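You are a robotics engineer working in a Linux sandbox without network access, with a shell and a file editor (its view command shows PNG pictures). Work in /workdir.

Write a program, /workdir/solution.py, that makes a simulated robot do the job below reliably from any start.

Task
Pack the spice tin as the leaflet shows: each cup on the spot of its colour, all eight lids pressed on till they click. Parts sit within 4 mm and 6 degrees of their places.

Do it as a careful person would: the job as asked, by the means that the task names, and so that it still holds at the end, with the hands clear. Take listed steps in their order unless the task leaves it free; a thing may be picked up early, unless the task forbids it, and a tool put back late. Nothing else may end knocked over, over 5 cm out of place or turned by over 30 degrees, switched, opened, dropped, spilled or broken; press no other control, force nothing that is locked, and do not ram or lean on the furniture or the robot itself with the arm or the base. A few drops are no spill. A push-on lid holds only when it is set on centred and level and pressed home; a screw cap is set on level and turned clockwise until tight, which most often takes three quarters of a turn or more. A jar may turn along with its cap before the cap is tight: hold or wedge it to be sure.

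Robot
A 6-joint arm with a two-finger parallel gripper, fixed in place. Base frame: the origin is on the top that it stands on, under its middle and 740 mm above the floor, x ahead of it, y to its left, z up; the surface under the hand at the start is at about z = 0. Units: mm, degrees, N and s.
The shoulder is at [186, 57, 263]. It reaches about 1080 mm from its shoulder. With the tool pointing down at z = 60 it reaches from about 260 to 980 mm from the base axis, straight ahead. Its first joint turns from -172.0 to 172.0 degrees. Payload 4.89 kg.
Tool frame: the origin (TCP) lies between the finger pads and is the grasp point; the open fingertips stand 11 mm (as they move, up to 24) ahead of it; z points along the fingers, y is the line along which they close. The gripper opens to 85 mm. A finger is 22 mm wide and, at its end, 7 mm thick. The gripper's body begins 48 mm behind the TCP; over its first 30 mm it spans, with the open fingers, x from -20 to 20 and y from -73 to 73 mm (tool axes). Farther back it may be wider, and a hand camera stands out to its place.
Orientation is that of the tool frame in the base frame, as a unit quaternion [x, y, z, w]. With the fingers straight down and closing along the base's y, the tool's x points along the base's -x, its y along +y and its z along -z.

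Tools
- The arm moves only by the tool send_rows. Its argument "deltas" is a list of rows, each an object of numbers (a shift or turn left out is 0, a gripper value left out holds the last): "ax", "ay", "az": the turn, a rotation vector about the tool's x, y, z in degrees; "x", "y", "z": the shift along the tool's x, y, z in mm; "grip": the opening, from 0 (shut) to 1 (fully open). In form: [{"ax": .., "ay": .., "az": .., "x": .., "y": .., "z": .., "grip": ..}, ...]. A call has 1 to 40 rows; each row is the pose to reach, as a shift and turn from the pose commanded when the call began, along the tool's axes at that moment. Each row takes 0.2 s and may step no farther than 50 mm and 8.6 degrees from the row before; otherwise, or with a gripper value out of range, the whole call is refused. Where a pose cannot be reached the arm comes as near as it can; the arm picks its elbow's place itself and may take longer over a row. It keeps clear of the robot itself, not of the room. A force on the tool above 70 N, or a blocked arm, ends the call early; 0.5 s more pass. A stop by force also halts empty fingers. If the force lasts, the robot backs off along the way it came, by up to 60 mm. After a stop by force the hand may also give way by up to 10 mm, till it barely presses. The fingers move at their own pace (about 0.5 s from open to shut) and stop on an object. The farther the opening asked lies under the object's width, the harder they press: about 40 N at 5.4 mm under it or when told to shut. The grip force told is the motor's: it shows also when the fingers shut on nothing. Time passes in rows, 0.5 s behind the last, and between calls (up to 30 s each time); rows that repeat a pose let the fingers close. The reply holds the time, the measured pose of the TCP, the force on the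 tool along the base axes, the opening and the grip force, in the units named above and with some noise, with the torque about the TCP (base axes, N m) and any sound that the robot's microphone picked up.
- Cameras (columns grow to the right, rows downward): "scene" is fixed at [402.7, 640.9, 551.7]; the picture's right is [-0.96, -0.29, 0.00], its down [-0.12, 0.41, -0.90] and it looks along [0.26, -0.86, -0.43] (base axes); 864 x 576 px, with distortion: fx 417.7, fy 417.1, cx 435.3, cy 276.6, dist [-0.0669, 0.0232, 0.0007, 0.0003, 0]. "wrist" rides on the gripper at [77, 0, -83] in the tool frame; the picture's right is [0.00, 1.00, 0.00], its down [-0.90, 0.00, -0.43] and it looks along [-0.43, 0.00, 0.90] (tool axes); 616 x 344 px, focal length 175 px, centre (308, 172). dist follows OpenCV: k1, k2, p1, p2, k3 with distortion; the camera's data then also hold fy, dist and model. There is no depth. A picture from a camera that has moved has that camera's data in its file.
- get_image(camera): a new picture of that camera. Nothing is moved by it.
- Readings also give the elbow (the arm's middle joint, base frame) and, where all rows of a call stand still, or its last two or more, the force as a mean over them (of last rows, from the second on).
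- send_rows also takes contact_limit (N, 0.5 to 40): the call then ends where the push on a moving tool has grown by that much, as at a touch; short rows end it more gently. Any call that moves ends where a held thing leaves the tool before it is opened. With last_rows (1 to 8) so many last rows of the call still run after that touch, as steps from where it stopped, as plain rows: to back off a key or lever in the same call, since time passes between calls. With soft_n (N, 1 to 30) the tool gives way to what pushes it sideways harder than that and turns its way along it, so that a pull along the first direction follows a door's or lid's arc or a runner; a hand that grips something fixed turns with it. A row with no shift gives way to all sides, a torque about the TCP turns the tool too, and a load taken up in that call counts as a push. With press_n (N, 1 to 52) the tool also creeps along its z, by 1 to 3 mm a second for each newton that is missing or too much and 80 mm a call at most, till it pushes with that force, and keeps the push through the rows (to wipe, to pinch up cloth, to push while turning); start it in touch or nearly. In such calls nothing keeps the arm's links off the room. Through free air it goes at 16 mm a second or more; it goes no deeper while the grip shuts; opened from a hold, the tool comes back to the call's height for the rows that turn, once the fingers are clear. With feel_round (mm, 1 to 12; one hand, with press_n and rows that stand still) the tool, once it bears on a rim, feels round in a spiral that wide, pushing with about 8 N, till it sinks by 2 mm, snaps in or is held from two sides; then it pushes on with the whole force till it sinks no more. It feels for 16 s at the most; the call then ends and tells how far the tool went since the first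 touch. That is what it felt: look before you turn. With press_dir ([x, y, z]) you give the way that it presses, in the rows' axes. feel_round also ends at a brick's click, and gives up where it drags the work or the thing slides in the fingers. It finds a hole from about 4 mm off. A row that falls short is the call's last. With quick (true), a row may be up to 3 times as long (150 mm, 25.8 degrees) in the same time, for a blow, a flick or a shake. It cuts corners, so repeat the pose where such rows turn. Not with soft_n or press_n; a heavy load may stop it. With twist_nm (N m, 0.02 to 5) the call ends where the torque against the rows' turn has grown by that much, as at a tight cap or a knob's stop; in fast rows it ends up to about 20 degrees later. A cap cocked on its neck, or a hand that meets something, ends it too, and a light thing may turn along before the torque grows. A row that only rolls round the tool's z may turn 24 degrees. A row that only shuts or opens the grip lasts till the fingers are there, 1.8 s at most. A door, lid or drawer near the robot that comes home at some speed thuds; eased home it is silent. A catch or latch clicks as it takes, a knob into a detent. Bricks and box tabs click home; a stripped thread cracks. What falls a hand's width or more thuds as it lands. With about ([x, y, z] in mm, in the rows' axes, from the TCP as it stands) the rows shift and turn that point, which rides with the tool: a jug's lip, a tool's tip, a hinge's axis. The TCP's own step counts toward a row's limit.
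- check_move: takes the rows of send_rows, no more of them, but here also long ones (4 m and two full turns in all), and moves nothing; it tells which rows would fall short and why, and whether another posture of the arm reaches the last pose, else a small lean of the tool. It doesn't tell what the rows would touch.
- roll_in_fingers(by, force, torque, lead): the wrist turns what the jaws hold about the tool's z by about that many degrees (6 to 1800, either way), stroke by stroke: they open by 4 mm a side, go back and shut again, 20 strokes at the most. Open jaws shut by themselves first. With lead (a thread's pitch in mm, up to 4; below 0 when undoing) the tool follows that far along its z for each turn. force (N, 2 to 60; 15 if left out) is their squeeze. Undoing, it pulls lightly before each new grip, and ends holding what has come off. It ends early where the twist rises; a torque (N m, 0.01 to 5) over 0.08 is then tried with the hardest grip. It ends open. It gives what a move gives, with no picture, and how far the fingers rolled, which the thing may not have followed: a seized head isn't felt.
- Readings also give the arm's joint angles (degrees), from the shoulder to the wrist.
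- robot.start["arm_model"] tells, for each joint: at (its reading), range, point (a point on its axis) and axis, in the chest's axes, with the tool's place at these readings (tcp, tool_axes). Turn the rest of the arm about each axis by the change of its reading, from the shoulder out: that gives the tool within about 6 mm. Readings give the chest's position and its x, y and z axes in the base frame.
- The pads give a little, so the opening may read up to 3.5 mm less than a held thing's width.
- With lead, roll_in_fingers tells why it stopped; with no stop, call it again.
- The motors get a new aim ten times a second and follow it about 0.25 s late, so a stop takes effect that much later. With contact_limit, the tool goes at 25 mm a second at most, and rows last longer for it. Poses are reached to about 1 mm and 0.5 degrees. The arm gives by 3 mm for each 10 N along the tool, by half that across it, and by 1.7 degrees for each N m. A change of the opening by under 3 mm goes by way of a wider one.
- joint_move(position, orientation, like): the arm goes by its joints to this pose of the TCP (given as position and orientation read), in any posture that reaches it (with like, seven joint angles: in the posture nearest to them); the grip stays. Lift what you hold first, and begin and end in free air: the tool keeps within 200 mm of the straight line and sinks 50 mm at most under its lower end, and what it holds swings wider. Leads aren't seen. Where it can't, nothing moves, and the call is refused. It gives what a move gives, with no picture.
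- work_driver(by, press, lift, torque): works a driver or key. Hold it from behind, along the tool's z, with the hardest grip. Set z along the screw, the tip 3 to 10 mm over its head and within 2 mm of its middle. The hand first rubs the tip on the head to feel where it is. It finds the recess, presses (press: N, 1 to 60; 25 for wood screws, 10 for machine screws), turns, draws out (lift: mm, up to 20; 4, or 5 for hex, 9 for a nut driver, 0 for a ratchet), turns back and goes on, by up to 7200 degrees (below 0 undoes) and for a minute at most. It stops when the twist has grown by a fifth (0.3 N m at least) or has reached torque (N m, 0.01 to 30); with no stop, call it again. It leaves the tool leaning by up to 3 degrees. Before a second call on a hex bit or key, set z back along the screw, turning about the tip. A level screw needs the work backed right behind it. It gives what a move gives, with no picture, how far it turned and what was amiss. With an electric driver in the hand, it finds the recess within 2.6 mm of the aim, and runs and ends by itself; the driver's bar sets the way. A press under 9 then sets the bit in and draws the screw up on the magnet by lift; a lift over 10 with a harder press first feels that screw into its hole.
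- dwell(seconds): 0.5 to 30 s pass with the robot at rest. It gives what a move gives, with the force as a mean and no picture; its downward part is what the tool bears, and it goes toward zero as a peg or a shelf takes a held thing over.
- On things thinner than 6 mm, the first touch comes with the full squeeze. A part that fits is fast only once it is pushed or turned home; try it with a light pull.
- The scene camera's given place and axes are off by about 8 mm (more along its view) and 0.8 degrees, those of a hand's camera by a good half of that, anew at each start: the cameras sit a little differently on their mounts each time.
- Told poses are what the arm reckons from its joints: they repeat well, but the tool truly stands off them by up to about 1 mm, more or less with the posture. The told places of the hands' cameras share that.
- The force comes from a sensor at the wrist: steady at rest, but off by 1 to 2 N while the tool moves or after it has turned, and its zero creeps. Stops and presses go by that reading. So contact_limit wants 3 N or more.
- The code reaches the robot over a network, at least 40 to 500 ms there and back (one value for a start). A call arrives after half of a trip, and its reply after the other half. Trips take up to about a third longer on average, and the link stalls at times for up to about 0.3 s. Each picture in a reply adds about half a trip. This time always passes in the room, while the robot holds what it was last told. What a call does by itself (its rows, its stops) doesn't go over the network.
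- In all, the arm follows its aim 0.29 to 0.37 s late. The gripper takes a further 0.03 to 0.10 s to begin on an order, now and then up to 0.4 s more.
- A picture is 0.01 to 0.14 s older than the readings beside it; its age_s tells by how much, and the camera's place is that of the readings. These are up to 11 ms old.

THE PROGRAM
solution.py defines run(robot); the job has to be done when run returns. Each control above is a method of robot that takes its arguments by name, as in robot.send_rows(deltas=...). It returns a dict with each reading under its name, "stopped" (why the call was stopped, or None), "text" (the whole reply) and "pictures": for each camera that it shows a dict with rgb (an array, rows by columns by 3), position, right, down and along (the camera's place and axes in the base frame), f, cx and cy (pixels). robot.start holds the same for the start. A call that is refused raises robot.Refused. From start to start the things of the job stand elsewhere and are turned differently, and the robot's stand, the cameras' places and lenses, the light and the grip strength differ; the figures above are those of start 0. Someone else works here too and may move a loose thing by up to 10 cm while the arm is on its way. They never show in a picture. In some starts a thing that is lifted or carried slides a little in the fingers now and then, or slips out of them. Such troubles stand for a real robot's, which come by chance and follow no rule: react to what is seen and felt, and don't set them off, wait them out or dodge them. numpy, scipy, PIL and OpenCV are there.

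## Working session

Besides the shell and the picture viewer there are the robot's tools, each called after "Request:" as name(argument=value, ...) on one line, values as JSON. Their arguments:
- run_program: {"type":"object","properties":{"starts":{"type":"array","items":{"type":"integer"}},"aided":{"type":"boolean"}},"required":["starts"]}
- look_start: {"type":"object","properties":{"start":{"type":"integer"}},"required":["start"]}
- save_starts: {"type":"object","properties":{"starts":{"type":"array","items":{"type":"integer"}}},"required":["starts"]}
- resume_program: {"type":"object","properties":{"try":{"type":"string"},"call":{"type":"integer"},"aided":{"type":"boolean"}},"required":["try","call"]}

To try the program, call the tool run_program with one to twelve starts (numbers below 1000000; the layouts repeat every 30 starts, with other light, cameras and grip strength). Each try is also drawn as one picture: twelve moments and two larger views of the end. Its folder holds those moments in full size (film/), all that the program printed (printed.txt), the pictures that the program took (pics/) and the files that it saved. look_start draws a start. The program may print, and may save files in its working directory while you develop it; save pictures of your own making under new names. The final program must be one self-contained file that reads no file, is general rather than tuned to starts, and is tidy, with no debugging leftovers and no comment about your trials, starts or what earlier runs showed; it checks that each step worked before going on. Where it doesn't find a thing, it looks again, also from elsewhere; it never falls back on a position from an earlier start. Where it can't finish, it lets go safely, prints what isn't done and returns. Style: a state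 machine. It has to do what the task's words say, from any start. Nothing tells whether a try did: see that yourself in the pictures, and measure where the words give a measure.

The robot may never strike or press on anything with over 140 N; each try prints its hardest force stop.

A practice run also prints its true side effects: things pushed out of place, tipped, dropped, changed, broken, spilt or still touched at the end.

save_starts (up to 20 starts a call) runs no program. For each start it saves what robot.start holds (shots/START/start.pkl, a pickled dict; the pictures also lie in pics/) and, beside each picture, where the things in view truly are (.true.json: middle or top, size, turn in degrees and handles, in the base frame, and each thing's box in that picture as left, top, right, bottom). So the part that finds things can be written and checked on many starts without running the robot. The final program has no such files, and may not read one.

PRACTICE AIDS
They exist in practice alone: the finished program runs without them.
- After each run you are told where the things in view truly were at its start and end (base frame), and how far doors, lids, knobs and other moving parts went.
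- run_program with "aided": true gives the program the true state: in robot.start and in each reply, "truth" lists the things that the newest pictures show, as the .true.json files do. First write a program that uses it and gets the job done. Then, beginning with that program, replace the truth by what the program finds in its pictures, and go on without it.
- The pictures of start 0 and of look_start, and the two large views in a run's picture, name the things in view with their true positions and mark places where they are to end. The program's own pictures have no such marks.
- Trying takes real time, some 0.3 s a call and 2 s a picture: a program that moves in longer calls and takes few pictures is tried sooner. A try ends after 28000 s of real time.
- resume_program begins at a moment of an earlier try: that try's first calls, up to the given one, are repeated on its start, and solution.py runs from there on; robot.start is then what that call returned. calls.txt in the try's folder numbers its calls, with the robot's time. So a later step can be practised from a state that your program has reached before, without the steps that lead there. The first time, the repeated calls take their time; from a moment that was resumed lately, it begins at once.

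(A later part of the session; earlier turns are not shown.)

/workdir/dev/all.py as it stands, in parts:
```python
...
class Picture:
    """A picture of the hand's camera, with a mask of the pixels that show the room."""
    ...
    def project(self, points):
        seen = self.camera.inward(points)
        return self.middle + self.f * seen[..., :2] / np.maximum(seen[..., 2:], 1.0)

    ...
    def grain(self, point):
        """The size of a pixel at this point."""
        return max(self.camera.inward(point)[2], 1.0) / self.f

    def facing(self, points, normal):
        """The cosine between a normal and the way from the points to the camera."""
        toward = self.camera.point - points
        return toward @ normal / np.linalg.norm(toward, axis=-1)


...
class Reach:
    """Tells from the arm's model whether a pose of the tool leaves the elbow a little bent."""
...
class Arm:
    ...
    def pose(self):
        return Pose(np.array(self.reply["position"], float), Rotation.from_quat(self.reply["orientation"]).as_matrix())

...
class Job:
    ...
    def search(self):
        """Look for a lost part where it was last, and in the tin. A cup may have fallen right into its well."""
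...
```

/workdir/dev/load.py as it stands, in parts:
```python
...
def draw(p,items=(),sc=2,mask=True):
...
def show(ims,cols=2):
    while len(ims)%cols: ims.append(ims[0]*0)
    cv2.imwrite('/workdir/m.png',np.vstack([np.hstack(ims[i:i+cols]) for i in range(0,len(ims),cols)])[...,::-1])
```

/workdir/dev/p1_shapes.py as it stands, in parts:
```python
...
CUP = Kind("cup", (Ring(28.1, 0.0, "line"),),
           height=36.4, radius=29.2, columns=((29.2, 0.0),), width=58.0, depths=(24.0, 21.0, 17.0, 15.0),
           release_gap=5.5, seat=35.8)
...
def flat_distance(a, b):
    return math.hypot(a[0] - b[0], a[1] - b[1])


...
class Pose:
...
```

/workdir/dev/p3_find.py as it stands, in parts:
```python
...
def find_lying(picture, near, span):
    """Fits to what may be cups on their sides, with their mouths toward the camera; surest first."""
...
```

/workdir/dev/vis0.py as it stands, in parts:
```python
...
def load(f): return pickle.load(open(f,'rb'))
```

View /workdir/m.png

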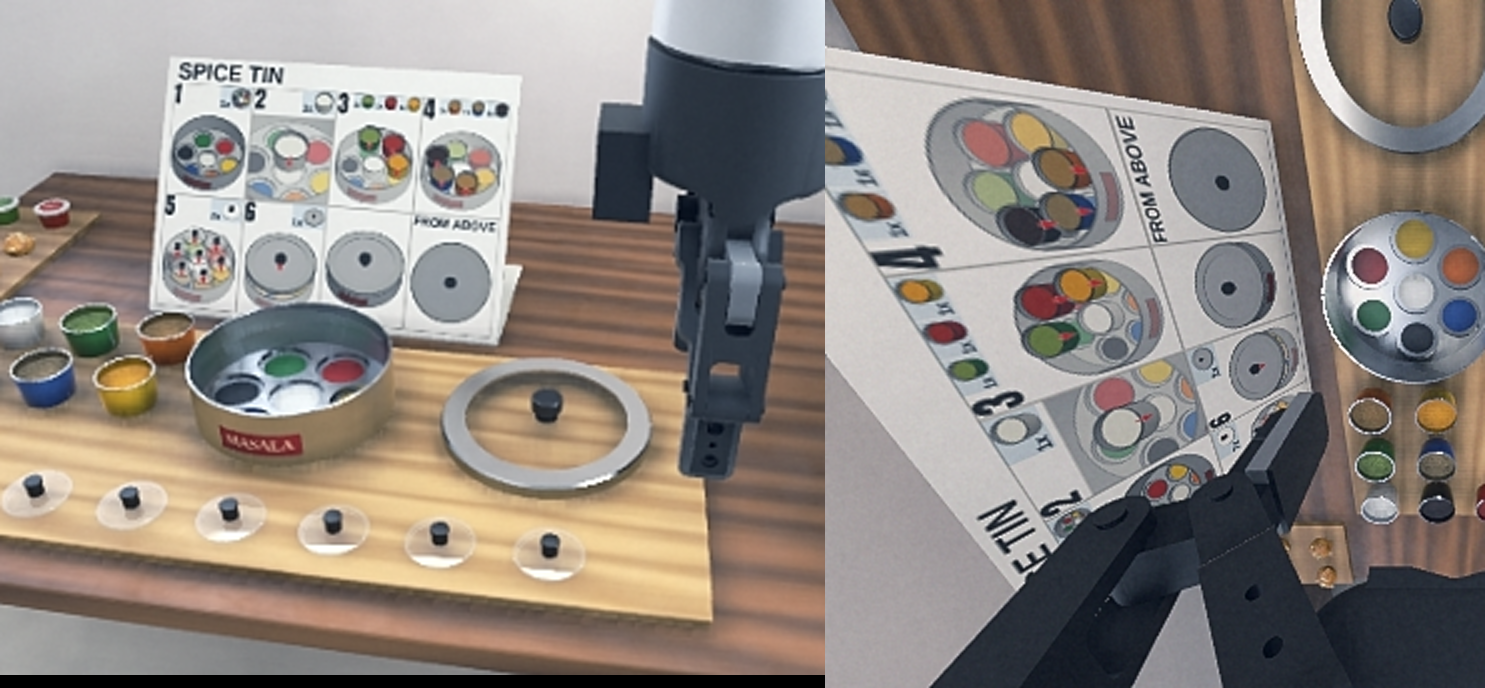

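```bash
cd /workdir; cat > dev/t25.py <<'E'
exec(open('/workdir/dev/load.py').read())
import json
d='runs/026_start3694/pics/'
S=json.load(open(d+'000_scene.json')); W=json.load(open(d+'003_wrist.json'))
def ray(j,u,v):
    x,y=(u-j['cx'])/j['f'],(v-j['cy'])/j['f']
    if 'dist' in j: x,y=cv2.undistortPoints(np.array([[[x,y]]]),np.eye(3),np.array(j['dist']))[0,0]
    return np.array(j['position']),np.array(j['right'])*x+np.array(j['down'])*y+np.array(j['along'])
o,a=ray(W,0,168.5); _,b=ray(W,95,290); n=np.cross(a,b)
tops=[]
for u,v in ((298.4,172.8),(438.4,180)):
    p,r=ray(S,u,v); tops.append(p+r*((o-p)@n)/(r@n))
bots=[]
for u,v in ((290,272.4),(429.2,287.2)):
    p,r=ray(S,u,v); bots.append(p+r*(-p[2]/r[2]))
print(np.array(tops),np.array(bots))
uu,vv=np.meshgrid(np.linspace(0,1,40),np.linspace(0,1,30)); uu=uu.ravel()[:,None]; vv=vv.ravel()[:,None]
LEAF=(tops[0]*(1-uu)+tops[1]*uu)*vv+(bots[0]*(1-uu)+bots[1]*uu)*(1-vv)
def wrist1(R,pose):
    root=pose.point-R.hand*pose.axes[:,2]-R.base
    bearing=math.atan2(root[1],root[0])-math.asin(R.aside/math.hypot(*root[:2])); hinge=np.array([-math.sin(bearing),math.cos(bearing),0])
    ahead=np.cross(pose.axes[:,2],hinge)
    return R.base+root-(R.aside-7)*hinge-R.wrist*ahead/np.linalg.norm(ahead)
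def gaps(dd):
    L=pickle.load(open(dd+'/log.pkl','rb')); R=Reach(L[0][2]); out=[]
    for k,(c,kw,o) in enumerate(L):
        if c!='send_rows': continue
        P=Pose(np.array(o['position']),Rotation.from_quat(o['orientation']).as_matrix()); w=wrist1(R,P); e=np.array(o['elbow'])
        seg=w+np.linspace(0,1,20)[:,None]*(e-w)
        out.append((float(round(np.linalg.norm(seg[:,None]-LEAF,axis=2).min())),k,np.round(w).tolist(),np.round(P.point).tolist(),'LEANT' if 'leant' in o['text'] else ''))
    return R,sorted(out)
if __name__=='__main__':
  for dd in ['runs/026_start3694','runs/019_start112','runs/019_start147','runs/027_start3694']:
    R,g=gaps(dd); print(dd,R.base)
    for x in g[:(9 if '027' in dd else 2)]: print('  ',x)
E
python3 dev/t25.py
```

```text
[[ 920.45 -302.7   279.88]
 [ 524.2  -290.3   276.52]] [[ 964.67 -222.31    0.  ]
 [ 536.82 -200.14    0.  ]]
runs/026_start3694 [ 60.   -0.1 263. ]
   (85.0, 25, [830.0, -198.0, 237.0], [1044.0, -100.0, 50.0], '')
   (85.0, 26, [832.0, -199.0, 240.0], [1044.0, -100.0, 51.0], '')
runs/019_start112 [ 60.   -0.1 263.2]
   (77.0, 41, [836.0, -209.0, 243.0], [1038.0, -111.0, 44.0], '')
   (77.0, 42, [836.0, -209.0, 244.0], [1038.0, -111.0, 44.0], '')
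runs/019_start147 [ 60.    0.2 263. ]
   (85.0, 24, [830.0, -198.0, 238.0], [1044.0, -100.0, 50.0], '')
   (85.0, 25, [831.0, -198.0, 238.0], [1044.0, -100.0, 51.0], '')
runs/027_start3694 [ 60.   -0.1 263. ]
   (4.0, 143, [682.0, -287.0, 174.0], [984.0, -92.0, 144.0], '')
   (5.0, 142, [682.0, -287.0, 85.0], [984.0, -91.0, 55.0], '')
   (5.0, 144, [563.0, -258.0, 178.0], [871.0, -69.0, 145.0], '')
   (6.0, 140, [683.0, -287.0, 102.0], [984.0, -92.0, 71.0], 'LEANT')
   (6.0, 141, [682.0, -287.0, 85.0], [984.0, -91.0, 55.0], 'LEANT')
   (8.0, 138, [682.0, -286.0, 201.0], [984.0, -90.0, 172.0], 'LEANT')
   (8.0, 139, [682.0, -286.0, 201.0], [984.0, -90.0, 172.0], 'LEANT')
   (33.0, 155, [738.0, -244.0, 219.0], [974.0, -89.0, 45.0], '')
   (33.0, 156, [738.0, -244.0, 220.0], [975.0, -89.0, 46.0], '')
```

```bash
cd /workdir; grep -l leant runs/*/trace.txt; cat > dev/t26.py <<'E'
exec(open('/workdir/dev/load.py').read())
import re
d=sys.argv[1]; ns=range(int(sys.argv[2]),int(sys.argv[3])); at=np.array([float(sys.argv[4]),float(sys.argv[5]),41.])
L=pickle.load(open(d+'/log.pkl','rb'))
mount=np.array(eval(re.search(r'mount (\[.*?\])',open(d+'/trace.txt').read()).group(1)))
ims=[]
for n in ns:
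    if L[n][0]!='get_image': continue
    o=L[n][2]; s=next(L[k][2] for k in range(n,0,-1) if L[k][0]=='send_rows')
    p=Picture(o['pictures']['wrist'],mount,Pose(np.array(s['position']),Rotation.from_quat(s['orientation']).as_matrix()),s['gripper_width'])
    fits=[f for f in find_lying(p,np.r_[p.tool.point[:2],41.8],150.) if flat_distance(f.pose.point,at)<50][:1]
    print(n,p.tool.point,[(f.pose.point,f.pose.axes[:,2],f.support,round(p.facing(f.pose.point,f.pose.axes[:,2]),2),round(p.grain(f.pose.point),2)) for f in fits])
    im=draw(p,[(CUP.rings,f.pose) for f in fits],sc=3,mask=False); u=(p.project(at)*3).astype(int).clip((150,150),(1698,882))
    ims.append(im[u[1]-150:u[1]+150,u[0]-150:u[0]+150])
show(ims,6)
E
python3 dev/t26.py runs/027_start22 32 46 1090 -120
```

```text
runs/027_start3694/trace.txt
34 [1019.9  -89.7  152.5] [(array([1096.58, -122.61,   41.81]), array([-0.97,  0.19,  0.12]), array([0.59]), np.float64(0.8), np.float64(1.43))]
37 [960.1 -84.4 152.6] []
40 [960.2 -84.3 152.8] [(array([1096.67, -123.01,   41.8 ]), array([-0.95,  0.3 ,  0.12]), array([0.62]), np.float64(0.67), np.float64(1.27))]
43 [1028.1 -109.4  123.3] []
45 [1048.4 -112.4  123. ] [(array([1096.39, -122.8 ,   41.79]), array([-0.98,  0.16,  0.12]), array([0.61]), np.float64(0.82), np.float64(1.16))]
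```

View /workdir/m.png

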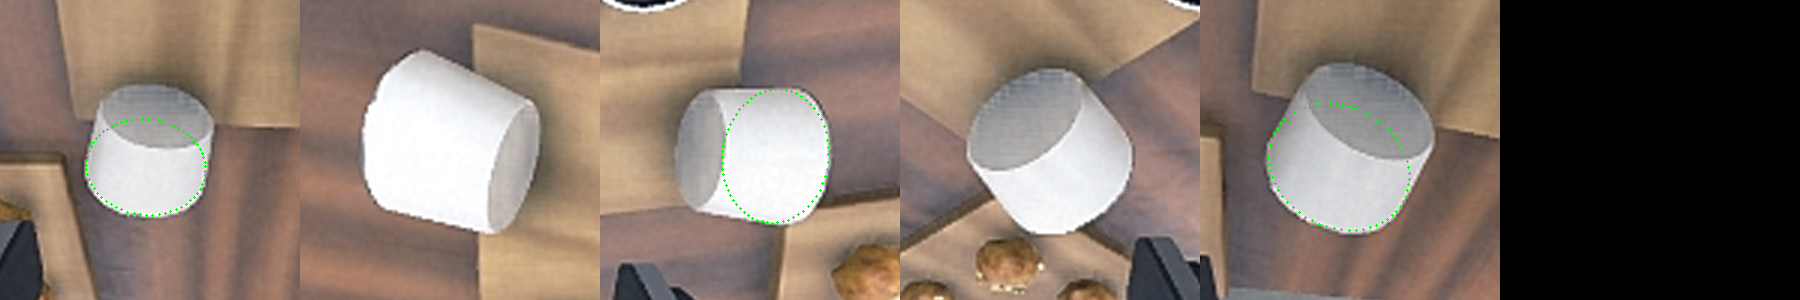

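```bash
cd /workdir; ls; ls dev; cat dev/build.sh; cat dev/fbuild.sh; wc -l dev/p*.py; md5sum dev/old/v5_final.py solution.py
```

```text
dev
m.png
pics
runs
shots
solution.py
start0
summ.py
all.py
base.py
build.sh
cal1.pkl
cal10.pkl
cal2.pkl
cal4.pkl
cal5.pkl
cal6.pkl
cal7.pkl
cal8.pkl
corr0.npy
det.pkl
faults.py
fbuild.sh
geo.py
keep_solution.py
lg.py
load.py
mont.py
odd.py
old
p1_shapes.py
p2_vision.py
p3_find.py
p4_arm.py
p5_scene.py
p6_job.py
replay.py
seated_3.pkl
seated_4.pkl
slides.py
t1.py
t10.py
t11.py
t12.py
t13.py
t14.py
t15.py
t16.py
t17.py
t18.py
t19.py
t2.py
t20.py
t21.py
t22.py
t23.py
t24.py
t25.py
t26.py
t3.py
t4.py
t5.py
t6.py
t7.py
t8.py
t9.py
tail.py
vis0.py
#!/bin/bash
cd /workdir; cat dev/p[0-9]_*.py > solution.py
if [ "$1" != final ]; then cat dev/tail.py >> solution.py; fi
python3 -c "import ast;ast.parse(open('solution.py').read())"
#!/bin/bash
cd /workdir; dev/build.sh; cat dev/faults.py >> solution.py; echo "FAULTS = $1" >> solution.py
python3 -c "import ast;ast.parse(open('solution.py').read())"
  146 dev/p1_shapes.py
  206 dev/p2_vision.py
  299 dev/p3_find.py
  185 dev/p4_arm.py
  239 dev/p5_scene.py
  559 dev/p6_job.py
 1634 total
71038d5dd7ee30e8c74db2aaa808a988  dev/old/v5_final.py
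d07fa5dd9bac2cd157a3de8576722aab  solution.py
```

```bash
cd /workdir; cat dev/p1*.py
```

```text
"""Pack the spice tin as its leaflet shows.

The hand's camera finds the parts by their round edges. The job runs as a state machine: each part
is located, grasped, carried, lined up, seated, let go and then checked in a new picture.
Units are mm, degrees and N; places are in the robot's base frame.
"""
import itertools
import math
from dataclasses import dataclass, field, replace

import cv2
import numpy as np
from scipy.ndimage import gaussian_filter1d, maximum_filter
from scipy.optimize import least_squares, linear_sum_assignment
from scipy.spatial import ConvexHull
from scipy.spatial.transform import Rotation

UP = np.array([0.0, 0.0, 1.0])
LEAFLET_ORDER = ("white", "green", "red", "yellow", "orange", "blue", "black")


# ---------------------------------------------------------------------------------------------
# Shapes
# ---------------------------------------------------------------------------------------------

@dataclass(frozen=True)
class Ring:
    """A round edge of a part, placed from the part's reference point."""
    radius: float
    height: float
    look: str  # "line": thin and bright; "step": any change of colour; "pale": paler inside
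    offset: tuple = (0.0, 0.0)
    count: int = 64


@dataclass(frozen=True)
class Kind:
    """A kind of loose part. Its reference point is the middle of its top."""
    name: str
    rings: tuple
    height: float
    radius: float
    columns: tuple  # (radius, depth under the top) of the upright cylinders that enclose it
    width: float  # where it is gripped
    depths: tuple  # how far under its top the fingertips may go, the surest grip first
    release_gap: float  # how much the fingers open to let it go
    seat: float  # height of its top over the tin's floor, when it is home


CUP = Kind("cup", (Ring(28.1, 0.0, "line"),),
           height=36.4, radius=29.2, columns=((29.2, 0.0),), width=58.0, depths=(24.0, 21.0, 17.0, 15.0),
           release_gap=5.5, seat=35.8)
LID = Kind("small lid", (Ring(7.85, 0.0, "step", count=32), Ring(29.4, -14.0, "pale")),
           height=20.0, radius=29.5, columns=((8.0, 0.0), (29.5, 14.0)), width=15.5, depths=(12.0,),
           release_gap=12.0, seat=51.0)
COVER = Kind("large lid",
             (Ring(14.7, 0.0, "step", count=32), Ring(77.55, -20.8, "step"), Ring(98.75, -20.8, "step")),
             height=35.5, radius=102.0, columns=((15.0, 0.0), (102.0, 20.5)), width=30.0, depths=(18.0,),
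             release_gap=14.0, seat=81.0)

# The tin's reference point is the middle of its floor. Spot 0 is the middle one.
TIN_RIM = Ring(95.9, 55.5, "line", count=120)
TIN_RADIUS, TIN_INNER_RADIUS, TIN_FLOOR = 98.0, 94.5, 4.7
SPOT_PITCH, SPOT_RADIUS = 62.3, 21.75
SPOTS = tuple(Ring(SPOT_RADIUS, 0.0, "step", offset, 40) for offset in [(0.0, 0.0)] + [
    (SPOT_PITCH * math.cos(k * math.pi / 3), SPOT_PITCH * math.sin(k * math.pi / 3)) for k in range(6)])
CUP_FOOT_RADIUS, SPICE_DEPTH = 24.5, 8.0
LYING_TILT = 83.0  # of a cup on its side

FULL_OPENING = 85.0


def turn_z(degrees):
    return Rotation.from_euler("z", degrees, degrees=True).as_matrix()


def turn_by(vector):
    return Rotation.from_rotvec(vector, degrees=True).as_matrix()


def angle_between(axes, others):
    return math.degrees(Rotation.from_matrix(axes.T @ others).magnitude())


def circle(centre, radius, count=24):
    angles = np.arange(count) * (2 * math.pi / count)
    return np.asarray(centre) + radius * np.c_[np.cos(angles), np.sin(angles), np.zeros(count)]


def grid(*ranges):
    return np.array(list(itertools.product(*ranges)), float)


def flat_distance(a, b):
    return math.hypot(a[0] - b[0], a[1] - b[1])


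@dataclass(frozen=True)
class Pose:
    point: np.ndarray
    axes: np.ndarray = field(default_factory=lambda: np.eye(3))

    def outward(self, local):
        return self.point + np.asarray(local) @ self.axes.T

    def inward(self, points):
        return (np.asarray(points) - self.point) @ self.axes

    def compose(self, inner):
        """The pose that `inner`, given in this pose's frame, has outside it."""
        return Pose(self.outward(inner.point), self.axes @ inner.axes)

    def relative(self, other):
        """The pose that `other` has in this pose's frame."""
        return Pose(self.inward(other.point), self.axes.T @ other.axes)

    def nudged(self, change):
        """Shifted by change[:3] and turned about its point by change[3:]."""
        return Pose(self.point + change[:3], turn_by(change[3:]) @ self.axes)

    def raised(self, rise):
        return Pose(self.point + rise * UP, self.axes)

    @property
    def tilt(self):
        return math.degrees(math.acos(np.clip(self.axes[2, 2], -1.0, 1.0)))

    @property
    def lying(self):
        return self.tilt > LYING_TILT - 10.0


def fingertip(opening):
    """How far the fingertips stand ahead of the TCP; the fingers swing on links 57.5 mm long."""
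    return math.sqrt(57.5 ** 2 - (opening / 2 - 5.5) ** 2) - 33.0


def finger_boxes(opening):
    """Boxes (x range, y range, z range; tool frame) that enclose the fingers and the palm."""
    half, tip = opening / 2, fingertip(opening)
    side = [((-11, 11), (half, half + 8), (tip - 38, tip)),
            ((-8, 8), (half, half + 14), (tip - 38, tip - 18)),
            ((-13, 13), (half, half + 22), (tip - 52, tip - 39)),
            ((-15, 15), (half + 2, half + 34), (tip - 85, tip - 49))]
    other = [(x, (-y[1], -y[0]), z) for x, y, z in side]
    return side + other + [((-20, 20), (-38, 38), (-90, -56)), ((-38, 38), (-38, 38), (-130, -72))]
```

```bash
cd /workdir; cat dev/p2*.py
```

```text
# ---------------------------------------------------------------------------------------------
# Pictures and round edges
# ---------------------------------------------------------------------------------------------

class Picture:
    """A picture of the hand's camera, with a mask of the pixels that show the room."""

    def __init__(self, data, mount, tool, opening):
        self.rgb = np.asarray(data["rgb"], np.float32)[..., :3]
        self.f = float(data["f"])
        self.middle = np.array([data["cx"], data["cy"]], float) - 0.5
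        self.told = Pose(np.array(data["position"], float), np.c_[data["right"], data["down"], data["along"]])
        self.tool = tool
        self.remount(mount)
        self.whole = np.zeros(self.rgb.shape[:2], np.uint8)
        self.whole[2:-2, 2:-2] = 1
        self.clear = self.whole
        for box in finger_boxes(opening):
            self.hide(tool.outward(list(itertools.product(*box))))

    def remount(self, mount):
        """Correct the told camera pose by a shift and a turn along the camera's own axes."""
        self.camera = Pose(self.told.outward(mount[:3]), self.told.axes @ turn_by(mount[3:]))

    def project(self, points):
        seen = self.camera.inward(points)
        return self.middle + self.f * seen[..., :2] / np.maximum(seen[..., 2:], 1.0)

    def outline(self, points):
        """The mask of the convex hull of these points."""
        mask = np.zeros_like(self.clear)
        corners = np.clip(self.project(points), -4000, 4000).round().astype(np.int32)
        cv2.fillConvexPoly(mask, cv2.convexHull(corners), 1)
        return mask

    def hide(self, points):
        self.clear = self.clear & (1 - cv2.dilate(self.outline(points), np.ones((3, 3), np.uint8)))

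    def masked(self, hidden=(), within=None):
        """A copy in which solids (each a set of points) are hidden, and all outside `within`."""
        twin = object.__new__(Picture)
        twin.__dict__.update(self.__dict__)
        for solid in hidden:
            twin.hide(solid)
        if within is not None:
            twin.clear = twin.clear & cv2.erode(self.outline(within), np.ones((5, 5), np.uint8))
        return twin

    def unmasked(self):
        """A copy for things between the fingers, which the fingers don't hide."""
        twin = self.masked()
        twin.clear = self.whole
        return twin

    def sample(self, pixels):
        """Colours at an array (rows, columns, 2) of pixels."""
        return cv2.remap(self.rgb, pixels.astype(np.float32), None, cv2.INTER_CUBIC,
                         borderMode=cv2.BORDER_REPLICATE)

    def shows(self, pixels):
        rows, columns = self.clear.shape
        index = np.clip(np.rint(pixels), 0, (columns - 1, rows - 1)).astype(int)
        return self.clear[index[..., 1], index[..., 0]] > 0

    def colour(self, points):
        """The median colour at those points that are in view, or None if they are few."""
        pixels = self.project(points)
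        pixels = pixels[self.shows(pixels)]
        return np.median(self.sample(pixels[None])[0], axis=0) if len(pixels) >= 0.3 * len(points) else None

    def grain(self, point):
        """The size of a pixel at this point."""
        return max(self.camera.inward(point)[2], 1.0) / self.f

    def facing(self, points, normal):
        """The cosine between a normal and the way from the points to the camera."""
        toward = self.camera.point - points
        return toward @ normal / np.linalg.norm(toward, axis=-1)


def ring_points(rings):
    """Points on the rings and their outward directions (part frame), and the ring of each."""
    outward = np.vstack([circle((0, 0, 0), 1.0, ring.count) for ring in rings])
    owner = np.repeat(np.arange(len(rings)), [ring.count for ring in rings])
    centres = np.array([(*ring.offset, ring.height) for ring in rings])[owner]
    return centres + outward * np.array([ring.radius for ring in rings])[owner, None], outward, owner


def edge_strength(profiles, look, pitch):
    """How much each place along colour profiles (running outward) looks like the edge."""
    if look == "line":
        pale = (profiles.min(axis=2) + profiles.mean(axis=2)) / 2
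        return -gaussian_filter1d(pale, 1.0 / pitch, axis=1, order=2, mode="nearest") / pitch ** 2
    slope = gaussian_filter1d(profiles, 0.7 / pitch, axis=1, order=1, mode="nearest") / pitch
    if look == "pale":
        return -2.0 * slope[..., 2]
    return np.linalg.norm(slope, axis=2)


@dataclass
class Edges:
    """Edge pixels found beside a part's rings, with the ring points that they belong to."""
    local: np.ndarray
    pixels: np.ndarray
    normals: np.ndarray
    owner: np.ndarray
    in_view: np.ndarray  # for each ring, how many of its points could be looked at

    def misses(self, picture, pose):
        return np.sum((picture.project(pose.outward(self.local)) - self.pixels) * self.normals, axis=1)


def find_edges(picture, rings, pose, reach):
    """Look across each ring, up to `reach` pixels either way, for its edge."""
    pitch, weakest = 0.25, 5.0
    local, outward, owner = ring_points(rings)
    pixels = picture.project(pose.outward(local))
    along = picture.project(pose.outward(local + 0.1 * np.cross(UP, outward))) - pixels
    normals = np.c_[along[:, 1], -along[:, 0]] / (np.linalg.norm(along, axis=1)[:, None] + 1e-9)
    normals *= np.sign(np.sum(normals * (picture.project(pose.outward(local + outward)) - pixels), axis=1))[:, None]
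    steps = np.arange(-reach - 3, reach + 3.01, pitch)
    lines = pixels[:, None] + normals[:, None] * steps[:, None]
    in_view = picture.shows(lines[:, np.abs(steps) <= 2]).all(axis=1)
    profiles = picture.sample(lines)
    strength = np.zeros(lines.shape[:2])
    for k, ring in enumerate(rings):
        strength[owner == k] = edge_strength(profiles[owner == k], ring.look, pitch)
    peaks = (strength >= np.roll(strength, 1, 1)) & (strength > np.roll(strength, -1, 1)) & (strength > weakest)
    peaks &= (np.abs(steps) <= reach) & picture.shows(lines)
    best = np.argmax(peaks * np.sqrt(np.abs(strength)) * np.exp(-0.5 * (steps / reach) ** 2), axis=1)
    rows = np.flatnonzero(in_view & peaks.any(axis=1))
    before, at, after = (strength[rows, best[rows] + k] for k in (-1, 0, 1))
    shift = steps[best[rows]] + pitch * 0.5 * (before - after) / np.minimum(before - 2 * at + after, -1e-6)
    return Edges(local[rows], pixels[rows] + normals[rows] * shift[:, None], normals[rows], owner[rows],
                 np.bincount(owner[in_view], minlength=len(rings)))


@dataclass
class Fit:
    pose: Pose
    support: np.ndarray  # for each ring, the share of its points in view that lie on an edge
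    in_view: np.ndarray  # for each ring, the share of its points that are in view


def fit_views(pictures, rings, guess, slack, reaches):
    """The pose near `guess` that puts the rings on their edges in all the pictures.

    `slack` tells how far the pose may be from the guess: three shifts and three turns.
    """
    def edges_at(change, reach):
        return [find_edges(picture, rings, guess.nudged(change), reach) for picture in pictures]

    def misses_at(change, found):
        return np.concatenate([edges.misses(picture, guess.nudged(change)) for picture, edges in zip(pictures, found)])

    stiffness = np.maximum(np.asarray(slack, float), 1e-4) ** -2
    change = np.zeros(6)
    for reach in reaches:
        found = edges_at(change, reach)
        if sum(len(edges.local) for edges in found) < 8:
            break
        for softness in (reach / 2, reach / 4, 0.35):
            misses = misses_at(change, found)
            slopes = np.column_stack([misses_at(change + 0.01 * unit, found) - misses for unit in np.eye(6)]) / 0.01
            weighted = slopes.T / (1 + (misses / softness) ** 2)
            change -= np.linalg.solve(weighted @ slopes + np.diag(stiffness), weighted @ misses + stiffness * change)
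    found = edges_at(change, 3.0)
    owners = np.concatenate([edges.owner for edges in found])
    hits = np.bincount(owners[np.abs(misses_at(change, found)) < 0.9], minlength=len(rings))
    in_view = sum(edges.in_view for edges in found)
    return Fit(guess.nudged(change), hits / np.maximum(in_view, 6),
               in_view / [ring.count * len(pictures) for ring in rings])


def fit_rings(picture, rings, guess, slack, reaches=(4.0, 2.5, 1.5)):
    return fit_views([picture], rings, guess, slack, reaches)


def search_rings(picture, rings, centre, span, least=0.25, most=12):
    """Places within `span` of `centre`, at its height, where level rings are outlined; best first."""
    cell = float(np.clip(0.8 * (picture.camera.point[2] - centre[2]) / picture.f, 0.8, 1.6))
    inner = int(span / cell)
    total = 0.0
    for ring in rings:
        band = max(1.2 * cell, 0.025 * ring.radius) + (0.8 if ring.look == "line" else 0.0)
        pad = int((ring.radius + band) / cell) + 2
        line = np.arange(-inner - pad, inner + pad + 1) * cell
        x, y = np.meshgrid(line, line)
        pixels = picture.project(np.dstack([x, y, np.full_like(x, ring.height)]) + centre)
        plan = cv2.GaussianBlur(picture.sample(pixels), (0, 0), 0.8)
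        seen = picture.shows(pixels).astype(np.float32)
        gx, gy = (cv2.Sobel(plan, cv2.CV_32F, *order, scale=1 / 8) for order in ((1, 0), (0, 1)))
        cosine, sine = (gx * gx - gy * gy).sum(axis=2), 2 * (gx * gy).sum(axis=2)
        gain = seen / ((gx * gx + gy * gy).sum(axis=2) + (12.0 if ring.look == "pale" else 60.0))
        x, y = np.meshgrid(*[np.arange(-pad, pad + 1) * cell] * 2)
        hoop = (np.abs(np.hypot(x, y) - ring.radius) <= band).astype(np.float32)
        hoop /= hoop.sum()
        angle = 2 * np.arctan2(y, x).astype(np.float32)
        score = (cv2.filter2D(cosine * gain, -1, hoop * np.cos(angle))
                 + cv2.filter2D(sine * gain, -1, hoop * np.sin(angle)))
        total = total + (score / np.maximum(cv2.filter2D(seen, -1, hoop), 0.6))[pad:-pad, pad:-pad] / len(rings)
    rows, columns = np.nonzero((total == maximum_filter(total, int(16 / cell))) & (total > least))
    order = np.argsort(-total[rows, columns])[:most]
    return [centre + cell * np.array([columns[k] - inner, rows[k] - inner, 0.0]) for k in order]
```

```bash
cd /workdir; cat dev/p3*.py
```

```text
# ---------------------------------------------------------------------------------------------
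# Colours
# ---------------------------------------------------------------------------------------------

# Shades (log red/green, log green/blue, log brightness) against the tin's white spot, in the
# leaflet's order: of the spots, of the cups' walls and of the spices in them.
SPOT_SHADES = np.array([(0.0, 0.0, 0.0), (-0.42, 0.17, -0.7), (0.63, -0.1, -0.8), (0.15, 0.78, -0.6),
                        (0.54, 0.38, -0.75), (-0.4, -0.5, -0.85), (-0.12, -0.14, -1.1)])
WALL_SHADES = np.array([(0.0, 0.0, -0.6), (-0.2, 0.32, -1.15), (0.76, 0.11, -1.25), (0.14, 0.63, -1.05),
                        (0.46, 0.41, -1.15), (-0.18, -0.33, -1.15), (0.06, 0.07, -1.5)])
SPICE_SHADES = np.array([(0.0, 0.0, 0.0), (-0.19, 0.4, -0.65), (0.76, -0.05, -0.85), (0.3, 0.86, -0.5),
                         (0.2, 0.27, -0.65), (0.09, 0.15, -0.65), (-0.04, -0.14, -1.15)])


def shade(colour):
    red, green, blue = np.log(np.maximum(colour, 0.0) + 8.0)
    return np.array([red - green, green - blue, (red + green + blue) / 3])


def shade_costs(colour, white, shades):
    """How far a colour is from each of the shades. Brightness counts for little."""
    return np.linalg.norm((shade(colour) - white - shades) * (1.0, 1.0, 0.3), axis=1)


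def disc(centre, radius):
    return np.vstack([circle(centre, radius * share, 12) for share in (0.3, 0.65, 1.0)])


def cup_colour_costs(picture, rim, white):
    """How far a cup is from each colour, by its spice and by the wall that faces the camera."""
    spice = picture.colour(disc(rim - 2 * UP, 14.0))
    if spice is None:
        return None
    costs = shade_costs(spice, white, SPICE_SHADES)
    toward = picture.camera.point - rim
    angle, depth = np.meshgrid(math.atan2(toward[1], toward[0]) + np.linspace(-0.7, 0.7, 9), np.linspace(8, 24, 5))
    radius = 28.0 - 0.1 * depth
    wall = picture.masked([circle(rim, CUP.radius + 1)]).colour(
        rim + np.dstack([radius * np.cos(angle), radius * np.sin(angle), -depth]).reshape(-1, 3))
    if wall is not None:
        by_wall = shade_costs(wall, white, WALL_SHADES)
        costs = costs + 0.25 * (by_wall - by_wall.min())
    return costs


def name_spots(pictures, tin):
    """The white spot's shade, and the number of the spot of each colour."""
    seen = [[floor_view(picture, tin).colour(disc(spot_place(tin, spot), 16.0)) for picture in pictures]
            for spot in range(len(SPOTS))]
    colours = [np.median([colour for colour in row if colour is not None], axis=0) for row in seen]
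    white = shade(max(colours, key=np.min))
    spots, names = linear_sum_assignment([shade_costs(colour, white, SPOT_SHADES) for colour in colours])
    return white, {LEAFLET_ORDER[name]: int(spot) for spot, name in zip(spots, names)}


# ---------------------------------------------------------------------------------------------
# Finding the tin and the parts
# ---------------------------------------------------------------------------------------------

SURE_RIM = 0.77  # the share of a cup's rim that has to lie on a bright line


def solid(kind, pose):
    """Points whose hull holds the part."""
    if kind is CUP:
        return pose.outward(np.vstack([circle((0, 0, 0), CUP.radius), circle((0, 0, -CUP.height), CUP_FOOT_RADIUS)]))
    radius, depth = kind.columns[0][0], kind.columns[1][1]
    return pose.outward(np.vstack([circle((0, 0, 0), radius), circle((0, 0, -depth), radius)]))


def tin_solid(tin):
    return np.vstack([circle(tin.point + height * UP, TIN_RADIUS, 48) for height in (-TIN_FLOOR, TIN_RIM.height)])


def spot_place(tin, spot, height=0.0):
    return tin.outward((*SPOTS[spot].offset, height))


def floor_view(picture, tin, solids=()):
    """The picture, masked so that only the tin's free floor shows."""
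    return picture.masked(solids, within=circle(tin.point + TIN_RIM.height * UP, TIN_INNER_RADIUS, 48))


def find_rims(picture, near, span, lift=0.1):
    """Places for the middle of the tin's floor, from its rim; `lift` is how unsure its height is."""
    fits = [fit_rings(picture, (TIN_RIM,), Pose(place), (9, 9, lift, 0, 0, 0), (6.0, 3.0, 1.5))
            for place in search_rings(picture, (TIN_RIM,), near, span, least=0.12, most=4)]
    return [fit.pose.point for fit in sorted(fits, key=lambda fit: -fit.support[0])
            if fit.support[0] > 0.7 and fit.in_view[0] > 0.4]


def wheel_turn(picture, middle, with_cups):
    """The turn of the six outer places, but for sixths of a circle; None if too few are seen."""
    places = search_rings(floor_view(picture, Pose(middle)), SPOTS[:1], middle, SPOT_PITCH + 6, most=7)
    if with_cups:
        places += search_rings(picture, CUP.rings, middle + CUP.seat * UP, SPOT_PITCH + 6, least=0.3, most=7)
    angles = np.array([math.atan2(place[1] - middle[1], place[0] - middle[0]) for place in places
                       if abs(flat_distance(place, middle) - SPOT_PITCH) < 5.0])
    wheel = np.exp(6j * angles).sum()
    return math.degrees(np.angle(wheel)) / 6 if abs(wheel) > 2.2 else None


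def find_empty_tin(picture, near, span):
    """The pose of a rim with its spots inside, or None."""
    for rise in (0, 6, -6, 12, -12, 18, -18, 26, -26):
        for middle in find_rims(picture, near + rise * UP, span, lift=10.0):
            turn = wheel_turn(picture, middle, with_cups=False)
            if turn is None:
                continue
            fit = fit_rings(floor_view(picture, Pose(middle)), SPOTS, Pose(middle, turn_z(turn)), (3, 3, 3, 0, 0, 5))
            if np.sum((fit.support > 0.6) & (fit.in_view > 0.4)) >= 4:
                return fit.pose
    return None


def calibrate(pictures, tins):
    """Fit the camera's mount and the tin's pose to pictures of the empty tin from several sides.

    `tins` holds the tin's pose as each picture alone gives it. Returns the mount, the tin's pose
    and the largest median miss of a picture in pixels.
    """
    start = Pose(np.mean([tin.point for tin in tins], axis=0), tins[0].axes)
    slack = np.array([20, 20, 30, 2, 2, 2, 100, 100, 100, 100])

    def tin_of(values):
        return start.nudged(np.r_[values[6:9], 0, 0, values[9]])

    def misses(values, found):
        tin = tin_of(values)
        for picture in pictures:
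            picture.remount(values[:6])
        return [np.concatenate([edges.misses(picture, tin) for edges in pair])
                for picture, pair in zip(pictures, found)]

    tins = [Pose(tin.point, start.axes) for tin in tins]
    values, worst = np.zeros(10), math.inf
    for reach, loss, softness in ((3.0, "soft_l1", 2.0), (2.0, "cauchy", 0.5), (1.5, "cauchy", 0.4)):
        found = [(find_edges(floor_view(picture, tin), SPOTS, tin, reach), find_edges(picture, (TIN_RIM,), tin, reach))
                 for picture, tin in zip(pictures, tins)]
        values = least_squares(lambda guess: np.concatenate(misses(guess, found) + [guess / slack]), values,
                               loss=loss, f_scale=softness).x
        worst = max(np.median(np.abs(miss)) if len(miss) else math.inf for miss in misses(values, found))
        tins = [tin_of(values)] * len(pictures)
    return values[:6], tins[0], worst


def knob_is_dark(picture, kind, pose):
    radius, depth = kind.columns[0][0], kind.columns[1][1]
    top = picture.colour(pose.outward(disc((0, 0, 0), 0.6 * radius)))
    around = picture.colour(pose.outward(circle((0, 0, -depth), radius + 14)))
    return top is not None and around is not None and top.max() < 0.75 * around.max()


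def is_part(picture, kind, fit, least_rim=SURE_RIM):
    """Whether a fit shows a part of this kind."""
    if kind is CUP:
        return fit.support[0] > least_rim and fit.in_view[0] > 0.68
    return fit.support.min() > 0.55 and fit.in_view.min() > 0.45 and knob_is_dark(picture, kind, fit.pose)


def fit_standing(picture, kind, pose):
    """Fit a part whose height and tilt are known. Only the large lid shows its height well."""
    return fit_rings(picture, kind.rings, pose, (3, 3, 1.0 if kind is COVER else 0.1, 0, 0, 0), (3.0, 1.5))


def find_standing(picture, kind, near, span):
    """The poses of the parts of a kind that stand level, with their tops at the height of `near`."""
    places = search_rings(picture, kind.rings, near, span, least=0.14, most=4 if kind is COVER else 14)
    fits = [fit_standing(picture, kind, Pose(place)) for place in places]
    return [fit.pose for fit in fits if is_part(picture, kind, fit)]


def fit_leaning(pictures, kind, pose):
    """Fit a part whose height and tilt are known only roughly."""
    return fit_views(pictures, kind.rings, pose, (5, 5, 8, 12, 12, 0), (6.0, 4.0, 2.5, 1.5))


def find_leaning(picture, kind, near, span):
    """Fits to what may be parts of a kind, though they lean or lie higher or lower than `near`; surest first."""
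    fits = [fit_leaning([picture], kind, Pose(place)) for rise in range(-10, 61, 10)
            for place in search_rings(picture, kind.rings, near + rise * UP, span, least=0.08, most=10)]
    return sorted(fits, key=lambda fit: -fit.support.mean())


def fit_from_sides(pictures, kind, guess):
    """Fit a part near `guess`, whichever way it leans. One picture alone would leave two ways open."""
    if guess.lying:
        return fit_views(pictures, kind.rings, guess, (3, 3, 1, 1, 1, 5), (4.0, 2.5, 1.5))
    leans = [np.zeros(3), *circle(np.zeros(3), 20.0, 6), *circle(np.zeros(3), 45.0, 12)]
    return max((fit_leaning(pictures, kind, Pose(guess.point, turn_by(lean))) for lean in leans),
               key=lambda fit: fit.support.mean())


def find_lying(picture, near, span):
    """Fits to what may be cups on their sides, with their mouths toward the camera; surest first."""
    pale = picture.rgb.min(axis=2)
    lines = (cv2.GaussianBlur(pale, (0, 0), 0.7) - cv2.GaussianBlur(pale, (0, 0), 2.0) > 6.0) & (picture.clear > 0)
    closeness = np.exp(-cv2.distanceTransform(np.uint8(~lines), cv2.DIST_L2, 3) / 3.0)
    line = np.arange(-span, span, 3.0)
    tops, guesses = near + grid(line, line, [0.0]), []
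    for bearing in range(0, 360, 8):
        axes = turn_z(bearing) @ turn_by((0.0, LYING_TILT, 0.0))
        rims = tops[:, None] + circle((0, 0, 0), CUP.rings[0].radius) @ axes.T
        scores = cv2.remap(closeness, picture.project(rims).astype(np.float32), None, cv2.INTER_LINEAR).mean(axis=1)
        scores *= picture.facing(tops, axes[:, 2]) > 0.22
        guesses += [(scores[k], Pose(tops[k], axes)) for k in np.argsort(-scores)[:6]]
    fits = [fit_rings(picture, CUP.rings, guess, (3, 3, 0.3, 0, 0, 5))
            for _, guess in sorted(guesses, key=lambda pair: -pair[0])[:60]]
    return sorted((fit for fit in fits if picture.facing(fit.pose.point, fit.pose.axes[:, 2]) > 0.22),
                  key=lambda fit: -fit.support[0])


def outline_scores(picture, rings, poses_points, poses_axes):
    """For each of many poses (points and axes), how well the rings lie on edges."""
    local, outward, owner = ring_points([replace(ring, count=max(ring.count * 3 // 4, 32)) for ring in rings])
    centre = poses_points[:, None] + np.einsum("nij,kj->nki", poses_axes, local)
    pixels = picture.project(centre)
    along = picture.project(centre + np.einsum("nij,kj->nki", poses_axes, 0.1 * np.cross(UP, outward))) - pixels
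    normals = np.dstack([-along[..., 1], along[..., 0]]) / (np.linalg.norm(along, axis=2)[..., None] + 1e-9)
    normals *= np.sign(np.sum(normals * (pixels - pixels.mean(axis=1, keepdims=True)), axis=2))[..., None]
    inside, on, outside = (picture.sample(pixels + k * normals) for k in (-1.3, 0.0, 1.3))
    evidence = np.zeros(pixels.shape[:2])
    for k, ring in enumerate(rings):
        at = (slice(None), owner == k)
        if ring.look == "line":
            evidence[at] = np.tanh((2 * on[at].min(2) - inside[at].min(2) - outside[at].min(2)) / 50)
        elif ring.look == "pale":
            evidence[at] = np.tanh((inside[at][..., 2] - outside[at][..., 2]) / 12)
        else:
            evidence[at] = np.tanh(np.linalg.norm(inside[at] - outside[at], axis=2) / 40)
    seen = picture.shows(pixels)
    return (evidence * seen).sum(axis=1) / np.maximum(seen.sum(axis=1), 0.35 * len(local))


def slid_holds(hold, slides):
    """Points and axes of a hold after each slide: a shift and a turn about the part's top (tool axes)."""
    return hold.point + slides[:, :3], turn_by(slides[:, 3:]) @ hold.axes


def slide_sizes(slides):
    """Of two slides that explain a picture equally well, the smaller one is believed."""
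    return np.linalg.norm(slides / (1, 1, 1, 2, 2, 2), axis=1)


def fit_slid(picture, kind, hold):
    """Fit a part that may have slid or swung far from `hold` (tool frame)."""
    reach = kind.depths[0] + 4.0
    swings = np.r_[-75:-15:4, -15:15:2, 15:76:4] if kind is CUP else np.r_[-16:17:2]
    slides = grid(np.arange(-12, 14.1), [0], np.arange(-5, reach), [0], swings, [0])
    points, axes = slid_holds(hold, slides)
    points, axes = picture.tool.outward(points), picture.tool.axes @ axes
    scores = np.concatenate([outline_scores(picture, kind.rings, points[batch], axes[batch])
                             for batch in np.array_split(np.arange(len(slides)), 20)])
    best = np.argmax(scores - 0.03 * np.log1p(slide_sizes(slides)))
    return fit_rings(picture, kind.rings, Pose(points[best], axes[best]), (1, 1, 1, 1, 1, 1), (2.0, 1.5))


def find_held_lid(picture, kind, hold):
    """How a lid lies in the fingers (tool frame), having perhaps slid from `hold`; None if it doesn't show."""
    fit = fit_rings(picture, kind.rings, picture.tool.compose(hold), (0.4, 0.4, 0.4, 0.5, 0.5, 0.5), (1.5, 1.5))
    if fit.support.min() < 0.7:
        slid = fit_slid(picture, kind, hold)
        fit = slid if slid.support.mean() > fit.support.mean() + 0.12 else fit
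    return picture.tool.relative(fit.pose) if fit.support.mean() > 0.5 else None


def find_held_cup(picture, gripped, hold):
    """How a cup lies in the fingers, from the grain of its spice; None if it is far from `hold`.

    `gripped` is a picture in which the cup lay as `hold` says.
    """
    x, y = (values.ravel() for values in np.meshgrid(*[np.arange(-21.0, 21.1, 1.4)] * 2))
    spice = np.c_[x, y, np.full_like(x, -SPICE_DEPTH)][np.hypot(x, y) <= 21.0]

    def grains(source, slides):
        grey = np.log(source.rgb.mean(axis=2) + 10.0)
        fine = cv2.GaussianBlur(grey, (0, 0), 0.7) - cv2.GaussianBlur(grey, (0, 0), 2.2)
        points, axes = slid_holds(hold, slides)
        pixels = source.project(source.tool.outward(points[:, None] + spice @ axes.transpose(0, 2, 1)))
        values = cv2.remap(fine, pixels.astype(np.float32), None, cv2.INTER_CUBIC)
        values = np.tanh(values / (np.abs(values).mean(axis=1, keepdims=True) + 1e-6))
        values -= values.mean(axis=1, keepdims=True)
        return values / (np.linalg.norm(values, axis=1, keepdims=True) + 1e-6)

    pattern = grains(gripped, np.zeros((1, 6)))[0]

    def best_of(slides):
        scores = np.concatenate([grains(picture, batch) @ pattern for batch in np.array_split(slides, 12)])
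        best = np.argmax(scores - 0.018 * slide_sizes(slides))
        return slides[best], scores[best]

    slide, likeness = best_of(grid(np.arange(-8, 8.1, 0.8), (-0.8, 0, 0.8), np.arange(-5.6, 14.5, 0.8),
                                   [0], np.arange(-15, 15.1, 3.0), [0]))
    around = grid(*[(-1, 0, 1)] * 3, [0], (-2, 0, 2), (-2, 0, 2))
    for step in (0.6, 0.6, 0.6, 0.3, 0.3, 0.3, 0.15, 0.15):
        slide, likeness = best_of(slide + step * around)
    return hold.nudged(slide) if likeness > 0.4 else None
```

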